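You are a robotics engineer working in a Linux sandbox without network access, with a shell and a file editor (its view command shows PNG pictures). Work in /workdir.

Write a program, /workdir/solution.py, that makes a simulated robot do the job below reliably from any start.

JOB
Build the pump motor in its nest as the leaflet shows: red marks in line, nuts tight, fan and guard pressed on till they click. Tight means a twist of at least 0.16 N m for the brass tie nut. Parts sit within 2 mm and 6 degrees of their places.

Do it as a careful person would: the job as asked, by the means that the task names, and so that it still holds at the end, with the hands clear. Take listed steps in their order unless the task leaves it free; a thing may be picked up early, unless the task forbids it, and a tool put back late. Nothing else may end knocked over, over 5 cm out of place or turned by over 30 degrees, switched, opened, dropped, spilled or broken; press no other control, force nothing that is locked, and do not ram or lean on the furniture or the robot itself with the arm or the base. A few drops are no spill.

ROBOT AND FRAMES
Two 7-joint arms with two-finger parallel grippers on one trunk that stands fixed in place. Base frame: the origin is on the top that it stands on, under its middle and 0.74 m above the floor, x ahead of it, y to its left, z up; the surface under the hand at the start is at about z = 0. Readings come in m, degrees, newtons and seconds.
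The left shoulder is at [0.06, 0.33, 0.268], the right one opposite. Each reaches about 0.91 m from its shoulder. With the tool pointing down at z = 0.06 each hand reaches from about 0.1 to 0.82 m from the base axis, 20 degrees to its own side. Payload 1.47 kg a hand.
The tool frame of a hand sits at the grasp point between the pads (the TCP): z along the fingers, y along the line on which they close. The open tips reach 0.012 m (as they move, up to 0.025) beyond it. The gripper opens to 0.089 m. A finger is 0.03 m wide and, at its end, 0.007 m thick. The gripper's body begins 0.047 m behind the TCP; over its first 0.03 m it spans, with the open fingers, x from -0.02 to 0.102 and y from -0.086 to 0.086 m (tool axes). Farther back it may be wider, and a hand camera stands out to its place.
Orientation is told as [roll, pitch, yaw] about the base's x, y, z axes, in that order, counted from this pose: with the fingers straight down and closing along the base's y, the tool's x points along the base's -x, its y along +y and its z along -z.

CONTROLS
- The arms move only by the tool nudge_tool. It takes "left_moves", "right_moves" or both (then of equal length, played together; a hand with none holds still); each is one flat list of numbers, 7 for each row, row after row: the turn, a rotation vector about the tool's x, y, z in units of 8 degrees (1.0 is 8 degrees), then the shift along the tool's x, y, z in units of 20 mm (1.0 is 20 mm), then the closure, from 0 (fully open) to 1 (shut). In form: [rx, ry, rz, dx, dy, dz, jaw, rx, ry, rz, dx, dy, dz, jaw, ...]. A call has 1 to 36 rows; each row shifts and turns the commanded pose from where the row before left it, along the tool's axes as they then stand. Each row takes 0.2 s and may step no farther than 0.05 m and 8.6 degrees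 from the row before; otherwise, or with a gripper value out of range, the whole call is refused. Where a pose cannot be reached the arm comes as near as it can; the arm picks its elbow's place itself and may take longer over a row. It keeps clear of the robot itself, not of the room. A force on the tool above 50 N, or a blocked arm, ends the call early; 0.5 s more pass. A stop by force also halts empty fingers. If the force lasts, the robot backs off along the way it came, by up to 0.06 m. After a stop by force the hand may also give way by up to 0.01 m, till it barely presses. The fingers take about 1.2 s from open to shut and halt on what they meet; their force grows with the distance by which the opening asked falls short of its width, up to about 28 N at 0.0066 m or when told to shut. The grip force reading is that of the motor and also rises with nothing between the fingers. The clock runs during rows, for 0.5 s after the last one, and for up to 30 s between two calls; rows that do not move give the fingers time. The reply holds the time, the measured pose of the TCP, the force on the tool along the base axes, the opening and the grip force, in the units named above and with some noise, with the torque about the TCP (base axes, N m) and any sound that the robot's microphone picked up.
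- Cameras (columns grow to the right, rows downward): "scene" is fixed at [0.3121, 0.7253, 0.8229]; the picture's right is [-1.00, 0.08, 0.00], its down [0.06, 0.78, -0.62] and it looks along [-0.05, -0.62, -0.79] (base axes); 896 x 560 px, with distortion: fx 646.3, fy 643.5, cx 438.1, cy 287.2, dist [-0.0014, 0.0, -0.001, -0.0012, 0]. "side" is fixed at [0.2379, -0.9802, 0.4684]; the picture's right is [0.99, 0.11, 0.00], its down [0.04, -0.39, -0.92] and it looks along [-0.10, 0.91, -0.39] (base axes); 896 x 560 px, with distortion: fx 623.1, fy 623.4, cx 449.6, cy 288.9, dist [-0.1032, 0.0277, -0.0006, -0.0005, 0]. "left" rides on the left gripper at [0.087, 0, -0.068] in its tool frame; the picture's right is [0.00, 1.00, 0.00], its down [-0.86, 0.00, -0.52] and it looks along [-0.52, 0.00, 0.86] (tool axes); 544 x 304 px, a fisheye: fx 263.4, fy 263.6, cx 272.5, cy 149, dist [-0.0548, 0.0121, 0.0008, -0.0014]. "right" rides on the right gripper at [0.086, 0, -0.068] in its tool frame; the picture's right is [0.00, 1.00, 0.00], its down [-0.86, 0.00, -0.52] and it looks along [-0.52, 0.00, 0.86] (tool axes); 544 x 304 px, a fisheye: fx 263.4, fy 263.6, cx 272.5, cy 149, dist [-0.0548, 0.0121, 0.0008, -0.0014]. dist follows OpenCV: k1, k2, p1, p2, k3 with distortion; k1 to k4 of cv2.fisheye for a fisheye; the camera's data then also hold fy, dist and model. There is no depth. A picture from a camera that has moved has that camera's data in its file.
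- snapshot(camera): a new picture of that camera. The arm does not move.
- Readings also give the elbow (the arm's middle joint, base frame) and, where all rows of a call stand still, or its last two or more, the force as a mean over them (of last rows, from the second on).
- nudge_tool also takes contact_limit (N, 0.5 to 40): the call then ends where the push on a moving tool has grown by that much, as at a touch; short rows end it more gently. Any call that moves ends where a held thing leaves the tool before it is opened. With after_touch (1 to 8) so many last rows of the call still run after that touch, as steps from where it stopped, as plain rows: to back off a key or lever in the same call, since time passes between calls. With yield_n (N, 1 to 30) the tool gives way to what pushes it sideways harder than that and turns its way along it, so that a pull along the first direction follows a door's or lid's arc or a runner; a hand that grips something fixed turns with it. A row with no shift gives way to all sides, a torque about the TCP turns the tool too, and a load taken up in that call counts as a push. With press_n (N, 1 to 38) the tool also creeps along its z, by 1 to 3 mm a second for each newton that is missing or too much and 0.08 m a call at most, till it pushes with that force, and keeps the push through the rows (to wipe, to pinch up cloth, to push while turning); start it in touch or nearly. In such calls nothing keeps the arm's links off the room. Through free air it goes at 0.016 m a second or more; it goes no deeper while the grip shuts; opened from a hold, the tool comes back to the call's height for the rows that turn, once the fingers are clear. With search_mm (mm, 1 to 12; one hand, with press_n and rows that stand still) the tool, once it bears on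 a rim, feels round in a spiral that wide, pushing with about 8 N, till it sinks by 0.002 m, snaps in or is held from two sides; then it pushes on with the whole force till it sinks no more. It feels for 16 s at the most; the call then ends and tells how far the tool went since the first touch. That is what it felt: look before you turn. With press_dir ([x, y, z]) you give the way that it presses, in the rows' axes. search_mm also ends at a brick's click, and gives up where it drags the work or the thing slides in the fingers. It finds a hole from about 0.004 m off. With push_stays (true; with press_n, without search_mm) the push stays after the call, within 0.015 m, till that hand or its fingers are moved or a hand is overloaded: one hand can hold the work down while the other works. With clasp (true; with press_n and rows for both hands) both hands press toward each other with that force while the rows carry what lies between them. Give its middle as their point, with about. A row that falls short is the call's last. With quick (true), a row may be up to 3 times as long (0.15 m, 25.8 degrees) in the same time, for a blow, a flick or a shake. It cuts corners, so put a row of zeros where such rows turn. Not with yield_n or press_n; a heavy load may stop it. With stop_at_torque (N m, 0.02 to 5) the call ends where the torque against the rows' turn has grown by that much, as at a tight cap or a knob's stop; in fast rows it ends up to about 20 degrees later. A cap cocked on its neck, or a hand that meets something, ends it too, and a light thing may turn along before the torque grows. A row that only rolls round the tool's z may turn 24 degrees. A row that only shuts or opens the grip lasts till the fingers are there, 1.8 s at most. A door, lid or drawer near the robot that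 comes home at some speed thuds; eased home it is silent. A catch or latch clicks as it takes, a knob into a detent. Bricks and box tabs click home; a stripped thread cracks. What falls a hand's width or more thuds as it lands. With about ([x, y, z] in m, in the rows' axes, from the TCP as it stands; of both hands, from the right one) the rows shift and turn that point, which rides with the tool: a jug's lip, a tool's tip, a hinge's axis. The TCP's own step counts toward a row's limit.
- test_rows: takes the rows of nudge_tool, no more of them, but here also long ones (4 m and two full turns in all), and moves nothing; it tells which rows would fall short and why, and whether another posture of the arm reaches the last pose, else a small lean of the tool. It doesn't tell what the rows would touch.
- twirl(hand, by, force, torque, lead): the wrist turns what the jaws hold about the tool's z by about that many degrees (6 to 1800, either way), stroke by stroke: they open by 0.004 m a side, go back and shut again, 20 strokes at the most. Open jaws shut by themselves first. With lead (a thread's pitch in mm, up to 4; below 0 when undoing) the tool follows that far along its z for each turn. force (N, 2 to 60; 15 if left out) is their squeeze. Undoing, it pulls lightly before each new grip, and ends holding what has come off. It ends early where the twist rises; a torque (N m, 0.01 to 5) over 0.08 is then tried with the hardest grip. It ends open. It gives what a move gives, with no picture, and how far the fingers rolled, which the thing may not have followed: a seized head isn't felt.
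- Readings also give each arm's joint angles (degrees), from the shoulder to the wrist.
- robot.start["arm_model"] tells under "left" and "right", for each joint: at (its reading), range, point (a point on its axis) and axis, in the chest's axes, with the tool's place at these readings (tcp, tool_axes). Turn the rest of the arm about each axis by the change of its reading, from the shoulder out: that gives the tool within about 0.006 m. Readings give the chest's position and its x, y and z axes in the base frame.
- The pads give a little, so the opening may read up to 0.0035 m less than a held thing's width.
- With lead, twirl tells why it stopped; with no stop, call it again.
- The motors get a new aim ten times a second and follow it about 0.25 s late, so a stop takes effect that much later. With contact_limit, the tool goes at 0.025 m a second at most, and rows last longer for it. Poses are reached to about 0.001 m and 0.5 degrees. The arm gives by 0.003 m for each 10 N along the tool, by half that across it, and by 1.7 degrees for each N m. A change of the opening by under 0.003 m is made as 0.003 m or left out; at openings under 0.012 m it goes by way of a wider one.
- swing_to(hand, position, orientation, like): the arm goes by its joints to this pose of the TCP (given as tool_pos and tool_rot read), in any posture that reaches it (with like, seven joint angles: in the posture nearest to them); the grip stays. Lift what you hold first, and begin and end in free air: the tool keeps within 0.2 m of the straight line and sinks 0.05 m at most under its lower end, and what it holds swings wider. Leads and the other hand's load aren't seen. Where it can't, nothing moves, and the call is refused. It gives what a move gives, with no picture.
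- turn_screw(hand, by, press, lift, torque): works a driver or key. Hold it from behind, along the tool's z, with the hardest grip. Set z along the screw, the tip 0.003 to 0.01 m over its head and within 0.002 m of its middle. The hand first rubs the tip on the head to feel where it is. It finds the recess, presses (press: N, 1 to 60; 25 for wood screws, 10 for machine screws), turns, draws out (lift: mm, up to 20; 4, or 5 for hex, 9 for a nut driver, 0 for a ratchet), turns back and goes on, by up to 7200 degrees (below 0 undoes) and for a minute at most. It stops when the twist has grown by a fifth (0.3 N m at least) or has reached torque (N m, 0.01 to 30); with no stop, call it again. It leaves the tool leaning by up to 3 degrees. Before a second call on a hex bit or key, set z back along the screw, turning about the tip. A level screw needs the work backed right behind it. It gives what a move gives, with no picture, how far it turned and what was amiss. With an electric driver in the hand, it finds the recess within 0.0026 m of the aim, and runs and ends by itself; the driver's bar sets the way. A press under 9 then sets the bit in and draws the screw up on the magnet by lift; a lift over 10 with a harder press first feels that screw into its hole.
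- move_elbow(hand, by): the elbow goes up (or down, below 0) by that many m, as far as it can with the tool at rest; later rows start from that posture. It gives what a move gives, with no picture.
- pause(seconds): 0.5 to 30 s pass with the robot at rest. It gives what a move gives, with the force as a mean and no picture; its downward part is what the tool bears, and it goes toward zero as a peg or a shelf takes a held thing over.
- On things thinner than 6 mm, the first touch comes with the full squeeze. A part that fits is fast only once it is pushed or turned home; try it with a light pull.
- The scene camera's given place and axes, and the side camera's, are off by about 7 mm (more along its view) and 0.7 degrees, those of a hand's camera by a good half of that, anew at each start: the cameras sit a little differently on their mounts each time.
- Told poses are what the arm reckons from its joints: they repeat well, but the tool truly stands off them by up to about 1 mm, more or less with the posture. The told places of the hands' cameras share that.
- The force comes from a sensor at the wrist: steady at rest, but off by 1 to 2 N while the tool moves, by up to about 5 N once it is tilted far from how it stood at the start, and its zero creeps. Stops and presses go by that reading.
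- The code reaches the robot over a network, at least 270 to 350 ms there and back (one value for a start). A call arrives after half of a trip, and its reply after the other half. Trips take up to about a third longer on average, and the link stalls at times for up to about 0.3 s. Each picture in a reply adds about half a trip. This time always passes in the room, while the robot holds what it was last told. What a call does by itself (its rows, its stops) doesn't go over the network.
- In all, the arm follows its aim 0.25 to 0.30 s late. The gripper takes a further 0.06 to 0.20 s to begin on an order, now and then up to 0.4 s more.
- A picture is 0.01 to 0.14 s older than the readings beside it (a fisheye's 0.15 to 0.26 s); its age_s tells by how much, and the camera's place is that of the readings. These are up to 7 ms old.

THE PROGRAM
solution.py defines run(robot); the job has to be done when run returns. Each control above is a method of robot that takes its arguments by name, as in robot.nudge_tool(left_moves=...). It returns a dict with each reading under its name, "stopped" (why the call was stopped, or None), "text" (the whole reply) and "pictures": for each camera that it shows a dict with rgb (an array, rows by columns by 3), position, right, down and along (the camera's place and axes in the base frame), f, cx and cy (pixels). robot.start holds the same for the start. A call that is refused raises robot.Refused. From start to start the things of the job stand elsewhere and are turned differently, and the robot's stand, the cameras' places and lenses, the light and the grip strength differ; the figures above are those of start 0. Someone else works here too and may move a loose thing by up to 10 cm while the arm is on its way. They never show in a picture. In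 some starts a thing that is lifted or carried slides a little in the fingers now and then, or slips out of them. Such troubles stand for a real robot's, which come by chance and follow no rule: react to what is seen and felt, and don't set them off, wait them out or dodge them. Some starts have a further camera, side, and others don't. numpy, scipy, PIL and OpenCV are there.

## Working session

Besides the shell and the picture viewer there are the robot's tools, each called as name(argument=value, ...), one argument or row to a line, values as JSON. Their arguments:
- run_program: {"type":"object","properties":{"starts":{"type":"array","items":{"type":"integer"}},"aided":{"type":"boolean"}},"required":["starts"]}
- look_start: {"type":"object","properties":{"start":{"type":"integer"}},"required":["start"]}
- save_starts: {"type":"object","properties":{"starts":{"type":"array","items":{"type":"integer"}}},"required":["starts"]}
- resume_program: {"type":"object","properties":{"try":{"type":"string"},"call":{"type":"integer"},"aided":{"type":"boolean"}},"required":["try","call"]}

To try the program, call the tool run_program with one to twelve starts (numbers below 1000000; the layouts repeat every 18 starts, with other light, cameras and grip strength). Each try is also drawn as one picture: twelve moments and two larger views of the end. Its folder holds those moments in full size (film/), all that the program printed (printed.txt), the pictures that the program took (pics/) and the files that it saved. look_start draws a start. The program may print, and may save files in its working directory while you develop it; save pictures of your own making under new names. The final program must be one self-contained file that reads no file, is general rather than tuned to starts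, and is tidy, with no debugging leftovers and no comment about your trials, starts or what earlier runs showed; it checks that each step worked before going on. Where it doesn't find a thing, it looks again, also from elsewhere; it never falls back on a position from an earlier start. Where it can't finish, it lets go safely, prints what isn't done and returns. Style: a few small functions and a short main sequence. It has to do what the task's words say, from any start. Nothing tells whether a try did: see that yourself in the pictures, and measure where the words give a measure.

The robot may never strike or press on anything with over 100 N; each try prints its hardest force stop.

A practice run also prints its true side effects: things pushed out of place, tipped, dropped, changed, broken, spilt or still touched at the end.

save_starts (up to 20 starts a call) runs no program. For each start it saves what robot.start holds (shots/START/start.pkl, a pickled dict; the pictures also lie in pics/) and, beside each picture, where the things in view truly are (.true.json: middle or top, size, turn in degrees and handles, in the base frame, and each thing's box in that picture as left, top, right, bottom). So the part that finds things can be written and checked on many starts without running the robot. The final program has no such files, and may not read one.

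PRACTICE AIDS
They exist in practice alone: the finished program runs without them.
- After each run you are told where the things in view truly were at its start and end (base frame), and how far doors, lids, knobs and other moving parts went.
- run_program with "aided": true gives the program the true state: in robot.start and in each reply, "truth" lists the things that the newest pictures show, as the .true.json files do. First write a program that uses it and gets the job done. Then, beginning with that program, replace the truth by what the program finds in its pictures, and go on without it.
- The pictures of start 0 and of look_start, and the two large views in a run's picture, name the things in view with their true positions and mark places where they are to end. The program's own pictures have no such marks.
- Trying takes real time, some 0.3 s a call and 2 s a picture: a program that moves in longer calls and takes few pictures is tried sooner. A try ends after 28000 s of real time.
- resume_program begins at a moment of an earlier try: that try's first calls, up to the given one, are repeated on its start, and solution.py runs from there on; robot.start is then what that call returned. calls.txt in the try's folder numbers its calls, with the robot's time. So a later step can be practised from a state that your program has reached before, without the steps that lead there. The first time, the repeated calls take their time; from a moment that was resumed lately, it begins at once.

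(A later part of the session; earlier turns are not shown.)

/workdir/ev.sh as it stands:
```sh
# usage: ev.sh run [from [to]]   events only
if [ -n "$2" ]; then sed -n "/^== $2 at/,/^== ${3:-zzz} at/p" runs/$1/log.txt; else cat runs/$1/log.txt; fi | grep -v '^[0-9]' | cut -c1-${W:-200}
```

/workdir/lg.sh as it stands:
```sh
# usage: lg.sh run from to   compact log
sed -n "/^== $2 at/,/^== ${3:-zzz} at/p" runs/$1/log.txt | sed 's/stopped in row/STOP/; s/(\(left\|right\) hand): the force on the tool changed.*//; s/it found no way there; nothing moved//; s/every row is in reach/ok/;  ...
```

```bash
cd /workdir; W=200 sh ev.sh 027_start153 | head -12; echo; W=170 sh ev.sh 027_start148 | head -60
```

```text
nest [0.265 0.035] 0 leaflet [0.602 0.026] 2
CAL 6 [0.2541 0.04  ] 1.4 0.77
CAL 6 [0.2551 0.0398] 0.8 0.82
== stock at call 43 cpu 8
- swing_to REFUSED it found no way there; nothing moved {'position': [0.36, -0.33, 0.38], 'like': [0.004, -33.242, 0.0, 121.995, -0.002, 91.245, -0.015]}
- swing_to REFUSED it found no way there; nothing moved {'position': [0.342, -0.227, 0.38], 'like': [20.004, -33.242, 0.0, 121.995, -0.002, 91.245, -0.015]}
- swing_to REFUSED it found no way there; nothing moved {'position': [0.36, -0.33, 0.38], 'like': [0.004, -33.242, 0.0, 121.995, -0.002, 91.245, -0.015]}
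- swing_to REFUSED it found no way there; nothing moved {'position': [0.342, -0.227, 0.38], 'like': [20.004, -33.242, 0.0, 121.995, -0.002, 91.245, -0.015]}
- swing_to REFUSED it found no way there; nothing moved {'position': [0.29, -0.137, 0.38], 'like': [40.004, -33.242, 0.0, 121.995, -0.002, 91.245, -0.015]}
- swing_to REFUSED it found no way there; nothing moved {'position': [0.36, -0.33, 0.38], 'like': [0.004, -33.242, 0.0, 121.995, -0.002, 91.245, -0.015]}
INSPECT rotor [0.347 0.186] 0.92 rotor [367.0 74.0 -0.0] y-0 t0 ERR -64.0,-220.0,-0.0
INSPECT rotor [0.43  0.296] 1.59 rotor [431.2 293.7 -0.0] y-0 t0 ERR 0.2,-0.3,-0.0

nest [0.21  0.075] 2 leaflet [0.535 0.095] 16
CAL 6 [0.2047 0.0897] 0.7 0.79
CAL 6 [0.2049 0.0901] 0.4 0.79
== stock at call 43 cpu 8
- swing_to REFUSED it found no way there; nothing moved {'position': [0.29, -0.137, 0.38], 'like': [40.047, -33.26, 0.0, 122.046, -0.001, 91.217, 0.028]}
- swing_to REFUSED it found no way there; nothing moved {'position': [0.342, -0.228, 0.38], 'like': [20.047, -33.26, 0.0, 122.046, -0.001, 91.217, 0.028]}
- swing_to REFUSED it found no way there; nothing moved {'position': [0.29, -0.137, 0.38], 'like': [40.047, -33.26, 0.0, 122.046, -0.001, 91.217, 0.028]}
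INSPECT rotor [0.308 0.338] 1.56 rotor [308.1 339.6 0.0] y0 t0 ERR 0.1,-0.4,0.0
LOCATED rotor [308.1 339.6 0.0] y0 t0 ERR 0.1,-0.4,0.0
INSPECT shiel [ 0.039 -0.119] 1.00 shiel [41.8 -121.4 -0.1] y155 t0 ERR -299.2,-686.4,-0.1 y-17.0
LOCATED shiel [41.8 -121.4 -0.1] y155 t0 ERR -299.2,-686.4,-0.1 y-17.0
INSPECT guard [0.012 0.178] 1.32 guard [11.5 178.7 0.5] y37 t0 ERR -0.5,-0.3,0.5 y0.0
LOCATED guard [11.5 178.7 0.5] y37 t0 ERR -0.5,-0.3,0.5 y0.0
INSPECT stato [0.234 0.312] 1.27 stato [234.9 313.8 -0.1] y0 t0 ERR -0.1,-0.2,-0.1
LOCATED stato [234.9 313.8 -0.1] y0 t0 ERR -0.1,-0.2,-0.1
INSPECT crank [-0.14   0.614] 0.34 crank [-86.1 727.4 -0.0] y120 t0 ERR -129.1,849.3,-0.0 y-33.4
INSPECT crank [0.34  0.566] 0.64 crank [340.5 567.2 0.0] y-8 t0 ERR 297.5,689.1,0.0 y-160.9
INSPECT crank [-0.138  0.221] 0.32 crank [-147.1 116.6 0.0] y-92 t0 ERR -190.1,238.5,0.0 y114.8
INSPECT crank [0.279 0.72 ] 0.38 crank [275.5 740.9 0.0] y-127 t0 ERR 232.5,862.8,0.0 y79.6
INSPECT crank [0.26  0.215] 0.43 crank [170.7 119.7 -0.0] y-159 t0 ERR 127.7,241.6,-0.0 y47.7
INSPECT crank [0.318 0.211] 0.55 crank [294.2 238.1 54.0] y81 t90 ERR 251.2,360.0,54.0 y-71.6
INSPECT crank [0.234 0.117] 0.40 crank [173.1 56.1 -0.0] y-145 t0 ERR 130.1,178.0,-0.0 y62.1
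INSPECT crank [0.066 0.212] 0.34 crank [-70.5 188.7 49.4] y-57 t90 ERR -113.5,310.6,49.4 y150.3
INSPECT crank [0.073 0.166] 0.00 
INSPECT crank [ 0.089 -0.152] 0.63 crank [58.7 -142.8 54.0] y-116 t90 ERR 15.7,-20.9,54.0 y90.8
INSPECT crank [ 0.26  -0.256] 0.39 crank [255.4 -293.7 0.0] y-178 t0 ERR 212.4,-171.8,0.0 y29.3
INSPECT crank [0.213 0.014] 0.23 crank [169.3 54.4 0.0] y-100 t0 ERR 126.3,176.3,0.0 y106.7
INSPECT crank [0.33  0.438] 0.73 crank [340.2 560.7 0.0] y172 t0 ERR 297.2,682.6,0.0 y19.3
INSPECT crank [0.481 0.287] 0.00 
- swing_to REFUSED it found no way there; nothing moved {'position': [-0.205, 0.022, 0.181], 'like': [130.693, -8.842, 0.0, 134.73, -0.001, 54.113, 73.488]}
- swing_to REFUSED it found no way there; nothing moved {'position': [-0.186, -0.063, 0.152], 'like': [130.229, 6.827, 0.0, 122.648, -23.773, 56.603, 114.515]}
- swing_to REFUSED it found no way there; nothing moved {'position': [-0.165, -0.042, 0.192], 'like': [128.686, -8.885, 0.0, 135.836, -25.229, 48.383, 84.844]}
INSPECT crank [-0.135 -0.092] 0.31 crank [-155.6 -19.8 -0.0] y36 t0 ERR -198.5,102.2,-0.0 y-117.3
INSPECT crank [-0.148  0.02 ] 0.29 crank [-157.4 75.0 15.5] y98 t30 ERR -200.4,196.9,15.5 y-55.0
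INSPECT crank [-0.116  0.13 ] 0.32 crank [-144.1 45.0 -0.0] y-91 t0 ERR -187.1,166.9,-0.0 y115.5
INSPECT crank [-0.145  0.376] 0.30 crank [-155.5 313.7 -0.0] y-143 t0 ERR -198.5,435.6,-0.0 y64.4
- swing_to REFUSED it found no way there; nothing moved {'position': [-0.199, -0.006, 0.182], 'like': [128.505, -5.617, 0.0, 130.787, 0.399, 57.08, 8.26]}
INSPECT crank [-0.149 -0.03 ] 0.32 crank [-155.2 15.6 0.0] y101 t0 ERR -198.2,137.5,0.0 y-51.6
INSPECT crank [-0.195 -0.199] 0.43 crank [-156.4 -310.4 0.0] y8 t0 ERR -199.4,-188.5,0.0 y-144.6
INSPECT crank [ 0.235 -0.354] 0.58 crank [248.1 -353.9 54.0] y-155 t90 ERR 205.1,-232.0,54.0 y52.2
INSPECT crank [ 0.086 -0.541] 0.51 crank [46.4 -560.4 -0.0] y124 t0 ERR 3.4,-438.5,-0.0 y-28.9
INSPECT crank [0.18  0.699] 0.46 crank [189.5 738.1 0.0] y55 t0 ERR 146.5,860.0,0.0 y-98.2
INSPECT crank [0.046 0.691] 0.47 crank [84.9 737.3 0.0] y-125 t0 ERR 41.9,859.2,0.0 y81.8
INSPECT crank [ 0.285 -0.356] 0.76 crank [266.0 -351.3 54.0] y-176 t90 ERR 223.0,-229.4,54.0 y31.2
LOCATED crank [266.0 -351.3 54.0] y-176 t90 ERR 223.0,-229.4,54.0 y31.2
OVER crank right rank 1 lean -35 heading -86 crowd 0.0
CONFIRM 0.58 crank [268.2 -351.8 54.0] y172 t90 ERR 225.2,-229.9,54.0 y19.3
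PRINT Trying again: the crankcase is not where it was.
INSPECT crank [ 0.268 -0.374] 0.49 crank [250.5 -494.8 49.4] y24 t90 ERR 207.5,-372.9,49.4 y-128.8
INSPECT crank [ 0.314 -0.534] 0.44 crank [209.2 -563.6 -0.0] y53 t0 ERR 166.2,-441.7,-0.0 y-100.5
INSPECT crank [ 0.088 -0.542] 0.51 crank [33.8 -563.8 -0.0] y-133 t0 ERR -9.2,-441.9,-0.0 y73.8
INSPECT crank [ 0.197 -0.576] 0.49 crank [71.2 -577.6 0.0] y-123 t0 ERR 28.2,-455.7,0.0 y83.6
INSPECT crank [ 0.243 -0.567] 0.46 crank [142.2 -559.0 0.0] y69 t0 ERR 99.2,-437.1,0.0 y-84.5
INSPECT crank [ 0.117 -0.572] 0.49 crank [68.2 -564.5 -0.0] y118 t0 ERR 25.2,-442.6,-0.0 y-34.8
INSPECT crank [ 0.024 -0.565] 0.45 crank [-60.2 -563.8 0.0] y57 t0 ERR -103.2,-441.9,0.0 y-95.9
INSPECT crank [ 0.28  -0.243] 0.48 crank [262.9 -343.8 0.0] y-43 t0 ERR 220.0,-221.8,0.0 y164.5
INSPECT crank [ 0.267 -0.286] 0.51 crank [243.9 -348.1 49.4] y119 t90 ERR 200.9,-226.2,49.4 y-34.1
INSPECT crank [ 0.239 -0.225] 0.47 crank [251.7 -321.6 54.0] y9 t90 ERR 208.7,-199.6,54.0 y-144.1
INSPECT crank [-0.101 -0.524] 0.41 crank [-44.7 -558.6 0.0] y-50 t0 ERR -87.7,-436.7,0.0 y156.6
INSPECT crank [-0.149 -0.192] 0.32 crank [-156.1 -313.6 -0.0] y-144 t0 ERR -199.1,-191.7,-0.0 y62.6
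```

```bash
cd /workdir && W=170 sh ev.sh 027_start151 | head -50; grep -h "^nest\|^CAL" runs/027*/log.txt | cut -c1-100
```

```text
nest [ 0.255 -0.16 ] 0 leaflet [ 0.606 -0.132] -2
CAL 6 [ 0.2545 -0.1604] -0.0 0.77
CAL 6 [ 0.2551 -0.1601] -0.3 0.77
== stock at call 44 cpu 7
INSPECT rotor [ 0.35  -0.012] 0.88 rotor [350.6 -8.7 -0.0] y0 t0 ERR 271.6,-47.7,-0.0
INSPECT rotor [ 0.215 -0.055] 0.87 rotor [335.1 -15.8 -0.0] y-0 t0 ERR 256.1,-54.8,-0.0
INSPECT rotor [0.466 0.273] 1.16 rotor [477.6 266.7 -0.0] y0 t0 ERR 398.6,227.7,-0.0
LOCATED rotor [477.6 266.7 -0.0] y0 t0 ERR 398.6,227.7,-0.0
INSPECT shiel [ 0.425 -0.29 ] 0.88 shiel [425.8 -286.3 16.0] y-146 t30 ERR -52.2,-552.3,16.0 y-84.4
INSPECT shiel [0.38  0.486] 0.48 shiel [326.6 492.2 0.0] y92 t0 ERR -151.4,226.2,0.0 y-25.9
INSPECT shiel [ 0.31  -0.603] 0.45 shiel [301.3 -603.9 15.5] y37 t30 ERR -176.7,-869.9,15.5 y-81.1
INSPECT shiel [ 0.126 -0.094] 0.51 shiel [140.9 -88.5 0.1] y65 t0 ERR -337.1,-354.5,0.1 y-52.7
INSPECT shiel [ 0.147 -0.131] 0.53 shiel [129.0 -85.4 -0.0] y123 t0 ERR -349.0,-351.4,-0.0 y4.9
INSPECT shiel [ 0.409 -0.299] 0.93 shiel [418.7 -289.0 7.0] y33 t7 ERR -59.3,-555.0,7.0 y-84.8
LOCATED shiel [418.7 -289.0 7.0] y33 t7 ERR -59.3,-555.0,7.0 y-84.8
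INSPECT guard [0.427 0.042] 1.24 guard [427.2 42.8 0.1] y53 t0 ERR 0.2,-0.2,0.1 y0.2
LOCATED guard [427.2 42.8 0.1] y53 t0 ERR 0.2,-0.2,0.1 y0.2
INSPECT stato [0.245 0.167] 1.26 stato [245.6 166.4 -0.2] y-0 t0 ERR -0.4,0.4,-0.2
LOCATED stato [245.6 166.4 -0.2] y-0 t0 ERR -0.4,0.4,-0.2
INSPECT crank [-0.091 -0.056] 0.33 crank [-105.3 -44.9 0.0] y106 t0 ERR -525.8,245.0,0.0 y71.9
INSPECT crank [ 0.307 -0.597] 0.00 
INSPECT crank [-0.091 -0.577] 0.00 
INSPECT crank [0.374 0.475] 0.45 crank [273.2 506.4 -0.0] y71 t0 ERR -147.3,796.4,-0.0 y37.3
INSPECT crank [-0.088 -0.352] 0.33 crank [-104.3 -428.3 -0.0] y-26 t0 ERR -524.8,-138.3,-0.0 y-60.5
INSPECT crank [ 0.151 -0.104] 0.62 crank [153.3 -102.2 54.0] y-119 t90 ERR -267.1,187.8,54.0 y-153.3
INSPECT crank [ 0.341 -0.031] 0.43 crank [331.4 -14.6 54.0] y-90 t90 ERR -89.1,275.4,54.0 y-124.0
INSPECT crank [ 0.224 -0.162] 0.24 crank [313.7 -72.6 59.4] y-164 t90 ERR -106.7,217.4,59.4 y161.9
INSPECT crank [ 0.15  -0.056] 0.80 crank [135.8 -60.8 54.0] y-10 t90 ERR -284.7,229.2,54.0 y-44.4
LOCATED crank [135.8 -60.8 54.0] y-10 t90 ERR -284.7,229.2,54.0 y-44.4
OVER crank left rank 2 lean 0 heading -100 crowd 0.0
CONFIRM -0.20 crank [138.1 -54.8 54.0] y-7 t90 ERR -282.3,235.2,54.0 y-41.1
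PRINT Trying again: the crankcase is not where it was.
INSPECT crank [ 0.132 -0.083] 0.53 crank [141.7 -75.7 54.0] y152 t90 ERR -278.8,214.3,54.0 y118.3
INSPECT crank [ 0.33  -0.021] 0.39 crank [353.0 -17.0 54.0] y83 t90 ERR -67.5,273.0,54.0 y49.1
INSPECT crank [ 0.101 -0.113] 0.62 crank [119.7 -111.7 54.0] y-23 t90 ERR -300.7,178.3,54.0 y-57.4
INSPECT crank [-0.096 -0.258] 0.35 crank [-106.7 -180.9 -0.0] y35 t0 ERR -527.2,109.0,-0.0 y0.7
INSPECT crank [-0.093  0.057] 0.34 crank [-105.5 133.7 0.0] y34 t0 ERR -526.0,423.7,0.0 y0.2
INSPECT crank [-0.157 -0.067] 0.34 crank [-114.2 -22.5 -0.0] y38 t0 ERR -534.6,267.5,-0.0 y3.8
INSPECT crank [ 0.226 -0.158] 0.28 crank [311.4 -71.0 59.4] y-166 t90 ERR -109.1,219.0,59.4 y160.3
INSPECT crank [ 0.293 -0.559] 0.42 crank [314.2 -588.4 54.0] y-21 t90 ERR -106.3,-298.4,54.0 y-55.3
INSPECT crank [ 0.297 -0.513] 0.38 crank [295.6 -513.3 31.0] y-37 t90 ERR -124.8,-223.3,31.0 y-71.5
INSPECT crank [0.372 0.009] 0.43 crank [339.7 -8.9 54.0] y-70 t90 ERR -80.8,281.1,54.0 y-104.4
INSPECT crank [ 0.309 -0.124] 0.44 crank [251.8 -145.7 59.4] y-75 t90 ERR -168.6,144.3,59.4 y-108.7
INSPECT crank [-0.096 -0.336] 0.56 crank [-103.7 -279.7 45.0] y-159 t180 ERR -524.2,10.2,45.0 y167.3
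INSPECT crank [-0.078 -0.202] 0.35 crank [-102.3 -257.2 -0.0] y-140 t0 ERR -522.8,32.8,-0.0 y-174.2
- swing_to REFUSED it found no way there; nothing moved {'position': [0.222, 0.237, 0.248], 'like': [68.124, 11.466, 0.0, 105.504, 25.753, 49.952, -66.372]}
- swing_to REFUSED it found no way there; nothing moved {'position': [0.247, 0.28, 0.248], 'like': [64.096, 49.298, 0.0, 42.718, 22.621, 98.787, -114.559]}
- swing_to REFUSED it found no way there; nothing moved {'position': [0.222, 0.237, 0.288], 'like': [67.709, 9.877, 0.0, 101.154, 23.944, 55.502, -63.669]}
INSPECT crank [0.202 0.472] 0.39 crank [199.3 483.9 15.5] y-18 t30 ERR -221.2,773.9,15.5 y-51.6
INSPECT crank [0.093 0.448] 0.49 crank [123.3 488.0 -0.0] y-54 t0 ERR -297.1,778.0,-0.0 y-87.6
nest [0.25 0.03] 0 leaflet [0.592 0.129] 13
CAL 6 [0.2548 0.0403] 0.2 0.83
CAL 6 [0.2544 0.0398] 0.6 0.79
nest [ 0.26  -0.155] 0 leaflet [ 0.581 -0.226] 1
CAL 6 [ 0.2546 -0.1602] -0.4 0.82
CAL 6 [ 0.2554 -0.1601] -0.6 0.81
nest [0.28 0.21] -44 leaflet [0.536 0.01 ] -41
CAL 6 [0.2795 0.2018] -46.0 0.75
CAL 5 [0.2793 0.2025] -45.2 0.72
nest [0.21  0.075] 2 leaflet [0.535 0.095] 16
CAL 6 [0.2047 0.0897] 0.7 0.79
CAL 6 [0.2049 0.0901] 0.4 0.79
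nest [0.29  0.185] -46 leaflet [0.539 0.019] -42
CAL 6 [0.2798 0.2012] -44.9 0.83
CAL 5 [0.2795 0.2014] -45.5 0.81
nest [ 0.255 -0.115] 0 leaflet [ 0.598 -0.053] 9
CAL 6 [ 0.2549 -0.1099] 0.2 0.8
CAL 6 [ 0.255  -0.1102] -0.6 0.8
nest [ 0.255 -0.16 ] 0 leaflet [ 0.606 -0.132] -2
CAL 6 [ 0.2545 -0.1604] -0.0 0.77
CAL 6 [ 0.2551 -0.1601] -0.3 0.77
nest [ 0.24 -0.16] 0 leaflet [ 0.581 -0.173] -10
CAL 6 [ 0.2551 -0.1594] 0.1 0.76
CAL 6 [ 0.2548 -0.16  ] -0.0 0.78
nest [0.265 0.035] 0 leaflet [0.602 0.026] 2
CAL 6 [0.2541 0.04  ] 1.4 0.77
CAL 6 [0.2551 0.0398] 0.8 0.82
nest [0.285 0.205] -52 leaflet [ 0.487 -0.051] -40
CAL 6 [0.2793 0.2017] -45.5 0.83
CAL 5 [0.2792 0.2017] -44.1 0.8
nest [0.2  0.21] 0 leaflet [0.504 0.19 ] 4
CAL 5 [0.2055 0.1901] 0.2 0.77
CAL 6 [0.2052 0.1899] -0.1 0.78
nest [ 0.26 -0.05] 0 leaflet [ 0.606 -0.071] -2
CAL 6 [ 0.2548 -0.0601] -0.2 0.82
CAL 6 [ 0.2549 -0.0603] -0.6 0.81
```

```bash
cd /workdir && W=190 sh ev.sh 027_start153 s0 s2 | head -40;  W=150 sh ev.sh 027_start153 stock s0 | grep -v REFUSED | grep LOCATED
```

```text
== s0 at call 172 cpu 66
OVER shiel right rank 0 lean 0 heading 77 crowd 0.01
CONFIRM 1.36 shiel [125.0 118.8 0.6] y167 t0 ERR 0.0,0.8,0.6 y0.9
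CONFIRM 1.32 shiel [125.3 118.6 0.3] y167 t0 ERR 0.3,0.6,0.3 y1.1
TAKEN right shiel [125.5 118.3 140.4] y167 t0 ERR -0.5,0.3,0.4 y1.0
MOTOR 0.80 [-0.   0.5] 0.0
MOTOR 0.41 [ 0.9 -1. ] 0.1
HOME [255.8  39.7  41.9]
MOTOR 0.68 [-0.1  0.2] -0.0
SEATED shiel True TRUE shiel 0.6,-0.5 z10 y-1 t0
== s1 at call 211 cpu 67
OVER black left rank 1 lean -10 heading 30 crowd 0.0
CONFIRM 1.69 black [222.4 410.4 0.1] y-0 t0 ERR -0.6,-0.6,0.1
CONFIRM 1.29 black [222.7 408.6 -0.0] y0 t0 ERR -0.3,-2.4,-0.0
TAKEN left black [223.4 408.6 133.7] y0 t0 ERR -1.6,-1.4,-0.3
OVER black left rank 0 lean 0 heading -31 crowd 0.0
CONFIRM 1.70 black [420.1 109.2 0.0] y-61 t0 ERR -0.9,0.2,0.0
CONFIRM 1.35 black [419.1 108.1 0.1] y-61 t0 ERR -1.9,-0.9,0.1
TAKEN left black [418.4 108.6 132.9] y-61 t0 ERR -1.6,0.6,-0.1
MOTOR 0.60 [-1.4 -0.1] 0.4
MOTOR 0.42 [-0.8 -1.3] 0.2
HOME [254.8  38.9  49.2]
MOTOR 0.66 [-0.   0.4] 0.0
SEATED black True TRUE shiel -0.1,0.5 z10 y-1 t0; black -0.1,0.5 z21 y17 t0
== s2 at call 269 cpu 69
LOCATED rotor [431.2 293.7 -0.0] y-0 t0 ERR 0.2,-0.3,-0.0
LOCATED shiel [124.9 118.4 0.4] y167 t0 ERR -0.1,0.4,0.4 y1.1
LOCATED guard [251.1 157.3 0.2] y52 t0 ERR 0.1,-0.7,0.2 y0.6
LOCATED stato [369.1 493.2 -0.2] y-0 t0 ERR -0.9,-0.8,-0.2
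LOCATED crank [140.3 -45.0 0.3] y-79 t0 ERR -1.3,-0.1,0.3 y1.2
LOCATED rod [5.6 -137.9 3.3] y132 t10 ERR -0.6,0.4,0.0 y0.8
LOCATED eccen [239.5 -203.7 -0.0] y-28 t0 ERR -0.0,0.4,-0.0 y1.3
LOCATED space [315.2 258.2 0.0] y0 t0 ERR -0.8,-0.8,0.0
LOCATED nut [347.2 -188.2 0.0] y-0 t0 ERR 2.2,-1.2,0.0
LOCATED nut [395.5 -76.2 0.0] y-0 t0 ERR -0.5,0.8,0.0
LOCATED fan [221.7 259.5 0.1] y0 t0 ERR -1.3,0.5,0.1
LOCATED colla [387.9 -425.7 0.0] y0 t0 ERR -1.1,0.3,0.0
LOCATED black [137.4 243.8 0.0] y0 t0 ERR -0.6,-0.2,0.0
LOCATED black [223.1 410.4 0.0] y0 t0 ERR 0.1,-0.6,0.0
LOCATED red [366.9 58.2 -0.1] y-0 t0 ERR -0.1,0.2,-0.1
```

```bash
cd /workdir && cat > st1.py <<'E'
import re,glob,collections,numpy as np,sys
T=collections.defaultdict(list);F=collections.defaultdict(list)
for f in sorted(sum([glob.glob(f'runs/{p}*/log.txt') for p in sys.argv[1:]],[])):
    for l in open(f):
        if l.startswith('== s0'): break
        m=re.match(r'INSPECT (\w+) \[.*?\] ([\d.-]+) .*ERR ([\d.-]+),([\d.-]+)',l)
        if m: (T if np.hypot(float(m[3]),float(m[4]))<8 else F)[m[1]].append(float(m[2]))
for k in T: print(k,'T',np.sort(T[k])[:7],'med',np.median(T[k]),'F',np.sort(F[k])[::-1][:8])
E
python st1.py 024 027 019
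```

```text
rotor T [1.13 1.16 1.2  1.42 1.45 1.47 1.48] med 1.64 F [1.16 1.1  1.01 0.93 0.92 0.88 0.87 0.87]
shiel T [0.98 0.98 1.03 1.06 1.08 1.08 1.09] med 1.27 F [1.   0.93 0.88 0.81 0.8  0.53 0.51 0.51]
guard T [1.12 1.13 1.17 1.19 1.22 1.22 1.24] med 1.31 F []
stato T [1.07 1.1  1.11 1.12 1.12 1.12 1.14] med 1.2 F []
crank T [1.28 1.32 1.33 1.36 1.37 1.38 1.38] med 1.475 F [0.94 0.93 0.89 0.82 0.82 0.81 0.81 0.81]
rod T [1.27 1.29 1.33 1.33 1.34 1.36 1.36] med 1.475 F [0.44 0.27]
eccen T [1.15 1.18 1.23 1.39 1.45 1.55 1.56] med 1.685 F [0.66 0.62 0.56 0.52 0.51]
space T [1.3  1.38 1.41 1.43 1.44 1.45 1.46] med 1.63 F [0.86 0.79 0.79 0.74 0.73 0.7  0.63]
nut T [1.64 1.65 1.69 1.73 1.74 1.74 1.74] med 1.83 F []
fan T [1.34 1.47 1.5  1.51 1.51 1.51 1.54] med 1.63 F []
colla T [1.65 1.66 1.69 1.7  1.7  1.72 1.73] med 1.7850000000000001 F []
black T [1.6  1.6  1.61 1.62 1.64 1.65 1.68] med 1.82 F [0.33]
red T [1.09 1.18 1.22 1.22 1.24 1.24 1.25] med 1.32 F []
```

```bash
cd /workdir && W=230 sh ev.sh 027_start153 s5 end | grep -v "^MOTOR\|^CONFIRM\|INSPECT" | head -40
```

```text
== s5 at call 370 cpu 72
OVER crank left rank 0 lean 0 heading 11 crowd 0.22
TAKEN left crank [141.0 -45.4 107.0] y-79 t0 ERR -0.6,0.5,0.0 y1.2
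HOME [253.9  47.7  84.1]
SEATED crank True TRUE shiel -0.3,0.2 z10 y-2 t0; black -0.3,0.2 z21 y16 t0; stato -0.3,0.2 z18 y134 t0; rotor -0.3,0.2 z17 y-46 t0; space 0.7,0.1 z56 y94 t0; crank -0.3,0.0 z51 y-3 t0
== s6 at call 402 cpu 73
OVER nut right rank 0 lean 0 heading 30 crowd 0.0
TAKEN right nut [396.9 -76.3 93.2] y-0 t0 ERR -0.1,0.7,0.2
HOME [298.5  37.8 107.8]
PRINT Trying again: the brass tie nut stuck 3 mm short of its seat.
OVER nut right rank 0 lean 0 heading 37 crowd 0.0
TAKEN right nut [379.9 -90.6 95.4] y7 t0 ERR -0.1,0.4,0.4
HOME [299.6  42.6 106.7]
SEATED nut True TRUE shiel 0.7,-0.3 z10 y-4 t0; black 1.7,-0.3 z21 y15 t0; stato 1.7,-0.3 z18 y131 t0; rotor 1.7,-0.3 z17 y-48 t0; space 0.7,0.7 z56 y87 t0; crank 0.7,0.4 z51 y-4 t0; nut 4.1,43.6 z79 y-166 t0
== s7 at call 477 cpu 74
OVER nut right rank 0 lean 0 heading 60 crowd 0.0
TAKEN right nut [345.9 -188.2 92.7] y-0 t0 ERR -0.1,-0.2,-0.3
HOME [211.8  41.8 108.3]
PRINT Trying again: the brass tie nut stuck 4 mm short of its seat.
PRINT Trying again: the right hand was held up on its way down.
PRINT Trying again: the right hand was held up on its way down.
PRINT Trying again: the right hand was held up on its way down.
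PRINT Trying again: the brass tie nut slipped out of the fingers.
LOCATED nut [358.5 -110.6 -0.0] y-0 t0 ERR -44.5,-29.6,-69.0
OVER nut right rank 0 lean 0 heading 30 crowd 0.0
PRINT Trying again: the brass tie nut is not where it was.
LOCATED nut [440.1 -43.5 -0.0] y-0 t0 ERR -15.9,-33.5,-73.0
OVER nut left rank 0 lean 0 heading 15 crowd 0.55
PRINT Trying again: the brass tie nut is not where it was.
LOCATED nut [434.9 -22.5 -0.0] y-0 t0 ERR 18.9,28.5,-69.0
OVER nut left rank 0 lean 0 heading -120 crowd 0.47
PRINT Trying again: the brass tie nut is not where it was.
LOCATED nut [455.7 -1.7 -0.0] y0 t0 ERR -22.3,-4.7,-73.0
OVER nut left rank 0 lean 0 heading 45 crowd 0.82
PRINT Trying again: the brass tie nut is not where it was.
PRINT STOPPED the brass tie nut can't be found 7
== end at call 1110 cpu 226
```

```bash
cd /workdir && W=200 sh lg.sh 027_start153 s6 end | grep -v "snap\|test ok\|swing\|CONFIRM" | sed -n '9,32p;48,62p;76,110p' | cut -c1-250
```

```text
417 772.9 nudge r  p[395.8 -76.7 29.9] r[0.2 0.2 -150.0] F[-0.56 -0.19 -0.22] g20.3 q[23 13 14 139 -7 28 12]
418 774.4 nudge r  p[396.9 -77.9 69.0] r[0.2 0.2 -150.0] F[-0.6 -0.1 -0.9] g20.3 q[22 7 15 139 -4 34 10]
419 776.1 nudge r  p[396.4 -76.5 123.0] r[0.2 0.2 -150.0] F[-0.7 -0.1 -0.9] g20.3 q[22 0 16 136 0 44 7]
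TAKEN right nut [396.9 -76.3 93.2] y-0 t0 ERR -0.1,0.7,0.2
423 779.6 nudge r  p[277.5 -0.0 174.1] r[0.4 0.1 -118.0] F[-0.61 -0.2 -0.97] g20.3
425 782.8 nudge r contact=10 p[298.4 39.7 173.0] r[0.1 0.4 -118.0] F[-0.7 0.1 -0.6] g20.3
426 783.9 nudge r  p[298.4 39.5 173.0] r[0.1 0.4 -118.0] F[-0.68 -0.11 -0.63] g20.3
MOTOR 0.55 [-0.1 -0.5] -2.1
MOTOR 0.53 [ 0.2 -0.5] -1.9
HOME [298.5  37.8 107.8]
428 787.9 nudge r contact=4 p[298.4 37.8 123.4] r[0.1 0.2 -120.0] F[-0.67 0.07 -0.67] g20.3
429 789.6 nudge r contact=4 p[298.5 37.9 120.7] r[0.1 0.2 -120.0] F[-0.51 -0.07 -0.64] g20.3
430 792.1 nudge r contact=4 p[298.6 38.5 115.7] r[0.1 0.3 -120.0] F[-0.6 -0.4 0.1] g20.3  STOP 8
431 809.5 nudge r press_n=8 search_=3 p[300.1 36.6 114.9] r[-0.1 0.8 -120.0] F[-0.53 0.21 7.17] g20.3  the right tool went since the first touch: [0.0013, -0.0019, -0.0009]
PRINT Trying again: the brass tie nut stuck 3 mm short of its seat.
432 811.1 nudge r  p[299.3 33.0 167.9] r[0.3 0.1 -120.6] F[-1.0 -0.1 -0.6] g20.3
433 812.2 nudge r  p[298.3 39.4 171.8] r[0.3 0.0 -120.6] F[-0.6 -0.5 -0.7] g20.3
434 813.7 nudge r  p[277.9 0.3 174.4] r[0.3 0.1 -120.6] F[-0.7 0.0 -0.6] g20.3
438 817.0 nudge r  p[379.2 -90.6 123.9] r[0.0 0.2 -143.3] F[-0.72 -0.03 -0.6] g20.3
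440 820.7 nudge r contact=10 p[379.6 -90.1 68.6] r[0.0 0.2 -143.3] F[-1.1 -0.4 -0.8] g20.3
441 822.5 nudge r contact=10 p[379.6 -90.8 44.1] r[0.0 0.1 -142.8] F[-0.9 -0.2 -0.5] g20.3
442 827.2 nudge r contact=3 p[379.7 -90.3 31.7] r[0.0 0.1 -142.8] F[-0.9 -0.2 -0.1] g20.3  STOP 19
443 828.6 nudge r  p[379.7 -90.3 31.7] r[0.0 0.1 -142.8] F[-0.82 -0.06 -0.42] g36.5
444 830.1 nudge r  p[379.1 -89.7 68.7] r[0.0 0.2 -142.8] F[-0.7 0.0 -0.3] g36.5
MOTOR 0.58 [0.7 2.2] 1.8
HOME [299.6  42.6 106.7]
467 861.5 nudge r contact=4 p[299.6 42.6 121.7] r[-0.1 0.1 -118.6] F[-0.74 0.1 -0.39] g20.3
468 863.2 nudge r contact=4 p[299.6 42.6 119.7] r[-0.1 0.1 -118.1] F[-0.58 0.01 -0.63] g20.3
469 865.9 nudge r contact=4 p[299.6 41.9 114.6] r[-0.1 0.1 -118.1] F[-1.1 -0.2 0.2] g20.3  STOP 9
470 883.4 nudge r press_n=8 search_=3 p[300.1 39.5 113.4] r[0.1 0.6 -117.7] F[-0.68 -0.7 7.26] g20.3  the right tool went since the first touch: [0.0005, -0.0026, -0.001]
471 946.6 twirl r by=1800 force=15 lead=1.0 p[299.9 39.8 110.8] r[0.6 -0.3 81.3] F[-0.43 0.09 -0.78] g31.5 q[41 5 16 133 -1 43 156] fingers rolled: 1060.0 | strokes: 7
472 1005.8 twirl r by=740.0 force=15 lead=1.0 p[299.6 38.2 109.2] r[-0.9 0.0 -119.3] F[-0.68 0.2 -0.58] g31.5 q[29 5 28 133 -2 43 -2] fingers rolled: 740.0 | strokes: 6
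473 1006.9 nudge r  p[299.6 38.2 109.2] r[-0.9 0.0 -119.3] F[-0.74 0.18 -0.6] g31.5 q[29 5 28 133 -2 43 -2]
474 1008.9 nudge r  p[300.2 39.7 172.8] r[-0.9 0.0 -119.4] F[-0.7 0.2 -1.1] g31.5 q[29 -2 28 128 2 53 -6]
475 1011.3 nudge r  p[276.1 -0.1 173.3] r[-0.9 0.0 -119.3] F[-0.4 0.0 -0.9] g31.5 q[29 -12 26 138 8 53 -10]
476 1012.4 nudge r  p[276.1 -0.2 173.1] r[-0.9 0.0 -119.3] F[-0.65 -0.07 -0.74] g31.5 q[29 -12 26 138 8 53 -10]
MOTOR 0.52 [-0.  -1.2] -2.7
SEATED nut True TRUE shiel 0.7,-0.3 z10 y-4 t0; black 1.7,-0.3 z21 y15 t0; stato 1.7,-0.3 z18 y131 t0; rotor 1.7,-0.3 z17 y-48 t0; space 0.7,0.7 z56 y87 t0; crank 0.7,0.4 z51 y-4 t0; nut 4.1,43.6 z79 
== s7 at call 477 cpu 74
498 1040.6 nudge r  p[211.5 39.1 174.7] r[-0.3 0.1 -118.0] F[-0.71 0.07 -1.02] g20.3
MOTOR 0.53 [-0.2  0.1] -2.9
MOTOR 0.49 [ 0.7 -0.2] -3.1
HOME [211.8  41.8 108.3]
500 1044.7 nudge r contact=4 p[211.6 41.8 122.7] r[0.1 -0.1 -121.1] F[-0.89 0.28 -1.12] g20.3
501 1046.1 nudge r contact=4 p[211.3 41.8 121.5] r[0.1 -0.1 -121.6] F[-0.89 0.15 -1.13] g20.3
502 1048.3 nudge r contact=4 p[211.6 42.0 117.2] r[0.1 -0.1 -121.6] F[-0.9 -0.6 -0.1] g20.3  STOP 7
503 1057.8 nudge r press_n=8 search_=3 p[209.7 40.1 116.9] r[0.4 0.6 -121.9] F[-1.44 -1.46 6.74] g20.3  the right tool went since the first touch: [-0.0017, -0.0022, -0.0005] | STOP 3 (right hand): it
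PRINT Trying again: the brass tie nut stuck 4 mm short of its seat.
504 1059.5 nudge r  p[207.8 40.5 174.5] r[0.4 0.6 -121.8] F[-0.9 -0.1 -9.8] g20.3
505 1060.6 nudge r  p[212.3 39.1 174.0] r[0.4 0.5 -121.9] F[-0.6 -0.2 -9.6] g20.3
506 1062.3 nudge r  p[190.0 -0.7 174.4] r[0.4 0.6 -121.8] F[-0.6 0.1 -9.8] g20.3
510 1065.7 nudge r  p[380.1 -89.6 124.4] r[0.2 -0.2 -143.2] F[-1.42 0.39 -6.66] g20.3
512 1067.8 nudge r contact=10 p[383.6 -90.6 120.9] r[0.6 0.4 -143.4] F[-1.1 -0.8 -5.4] g20.3  STOP 4
PRINT Trying again: the right hand was held up on its way down.
513 1068.9 nudge r  p[379.8 -89.5 124.1] r[0.6 0.4 -143.4] F[-1.4 0.3 -7.0] g20.3
517 1071.8 nudge r  p[399.8 -110.0 124.7] r[0.0 -0.1 -147.1] F[-0.92 -0.71 -5.66] g20.3
519 1073.9 nudge r contact=10 p[404.4 -110.8 121.2] r[0.1 0.4 -147.3] F[-1.7 -0.1 -5.3] g20.3  STOP 4
PRINT Trying again: the right hand was held up on its way down.
520 1075.0 nudge r  p[399.4 -110.1 124.7] r[0.3 0.4 -147.3] F[-0.9 -0.5 -6.3] g20.3
524 1078.1 nudge r  p[419.7 -129.8 124.1] r[-0.1 -0.1 -150.9] F[-1.84 0.78 -7.57] g20.3
526 1080.2 nudge r contact=10 p[422.8 -130.5 121.9] r[-0.1 0.3 -151.1] F[-1.6 0.1 -5.7] g20.3  STOP 4
PRINT Trying again: the right hand was held up on its way down.
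527 1081.2 nudge r  p[419.4 -129.7 124.5] r[0.1 0.4 -151.1] F[-1.1 -0.6 -6.5] g20.3
530 1085.2 nudge r  p[424.7 -43.8 131.6] r[-0.3 0.2 -141.7] F[1.39 -1.41 1.13] g0.0
531 1087.0 nudge r  p[424.5 -43.0 131.9] r[-0.3 0.3 -141.7] F[1.16 -1.16 1.33] g26.8
PRINT Trying again: the brass tie nut slipped out of the fingers.
535 1092.3 nudge r  p[375.1 -71.4 113.9] r[-0.1 19.9 -150.1] F[-0.49 0.23 -0.52] g26.8
538 1097.0 nudge r  p[323.2 -33.4 131.2] r[-0.1 5.7 -150.1] F[-0.57 0.06 -0.6] g26.8
541 1102.0 nudge r  p[409.6 -183.6 130.1] r[-0.1 5.7 -150.1] F[-0.64 0.18 -0.66] g26.8
INSPECT nut [ 0.426 -0.042] 0.43 nut [392.5 -106.9 0.0] y0 t0 ERR -10.5,-25.9,-69.0
544 1107.1 nudge r  p[390.2 -1.4 208.4] r[0.0 24.9 -120.1] F[-0.62 0.38 -0.83] g26.8
547 1112.8 nudge r  p[418.1 -63.3 113.5] r[0.0 20.0 -150.1] F[-0.89 0.31 -0.67] g26.8
550 1117.6 nudge r  p[290.4 -46.8 131.2] r[0.2 5.7 -150.0] F[-0.42 -0.08 -0.9] g26.8
553 1120.9 nudge r  p[376.6 -197.3 130.9] r[0.1 5.7 -150.0] F[-0.76 0.47 -0.82] g26.8
```

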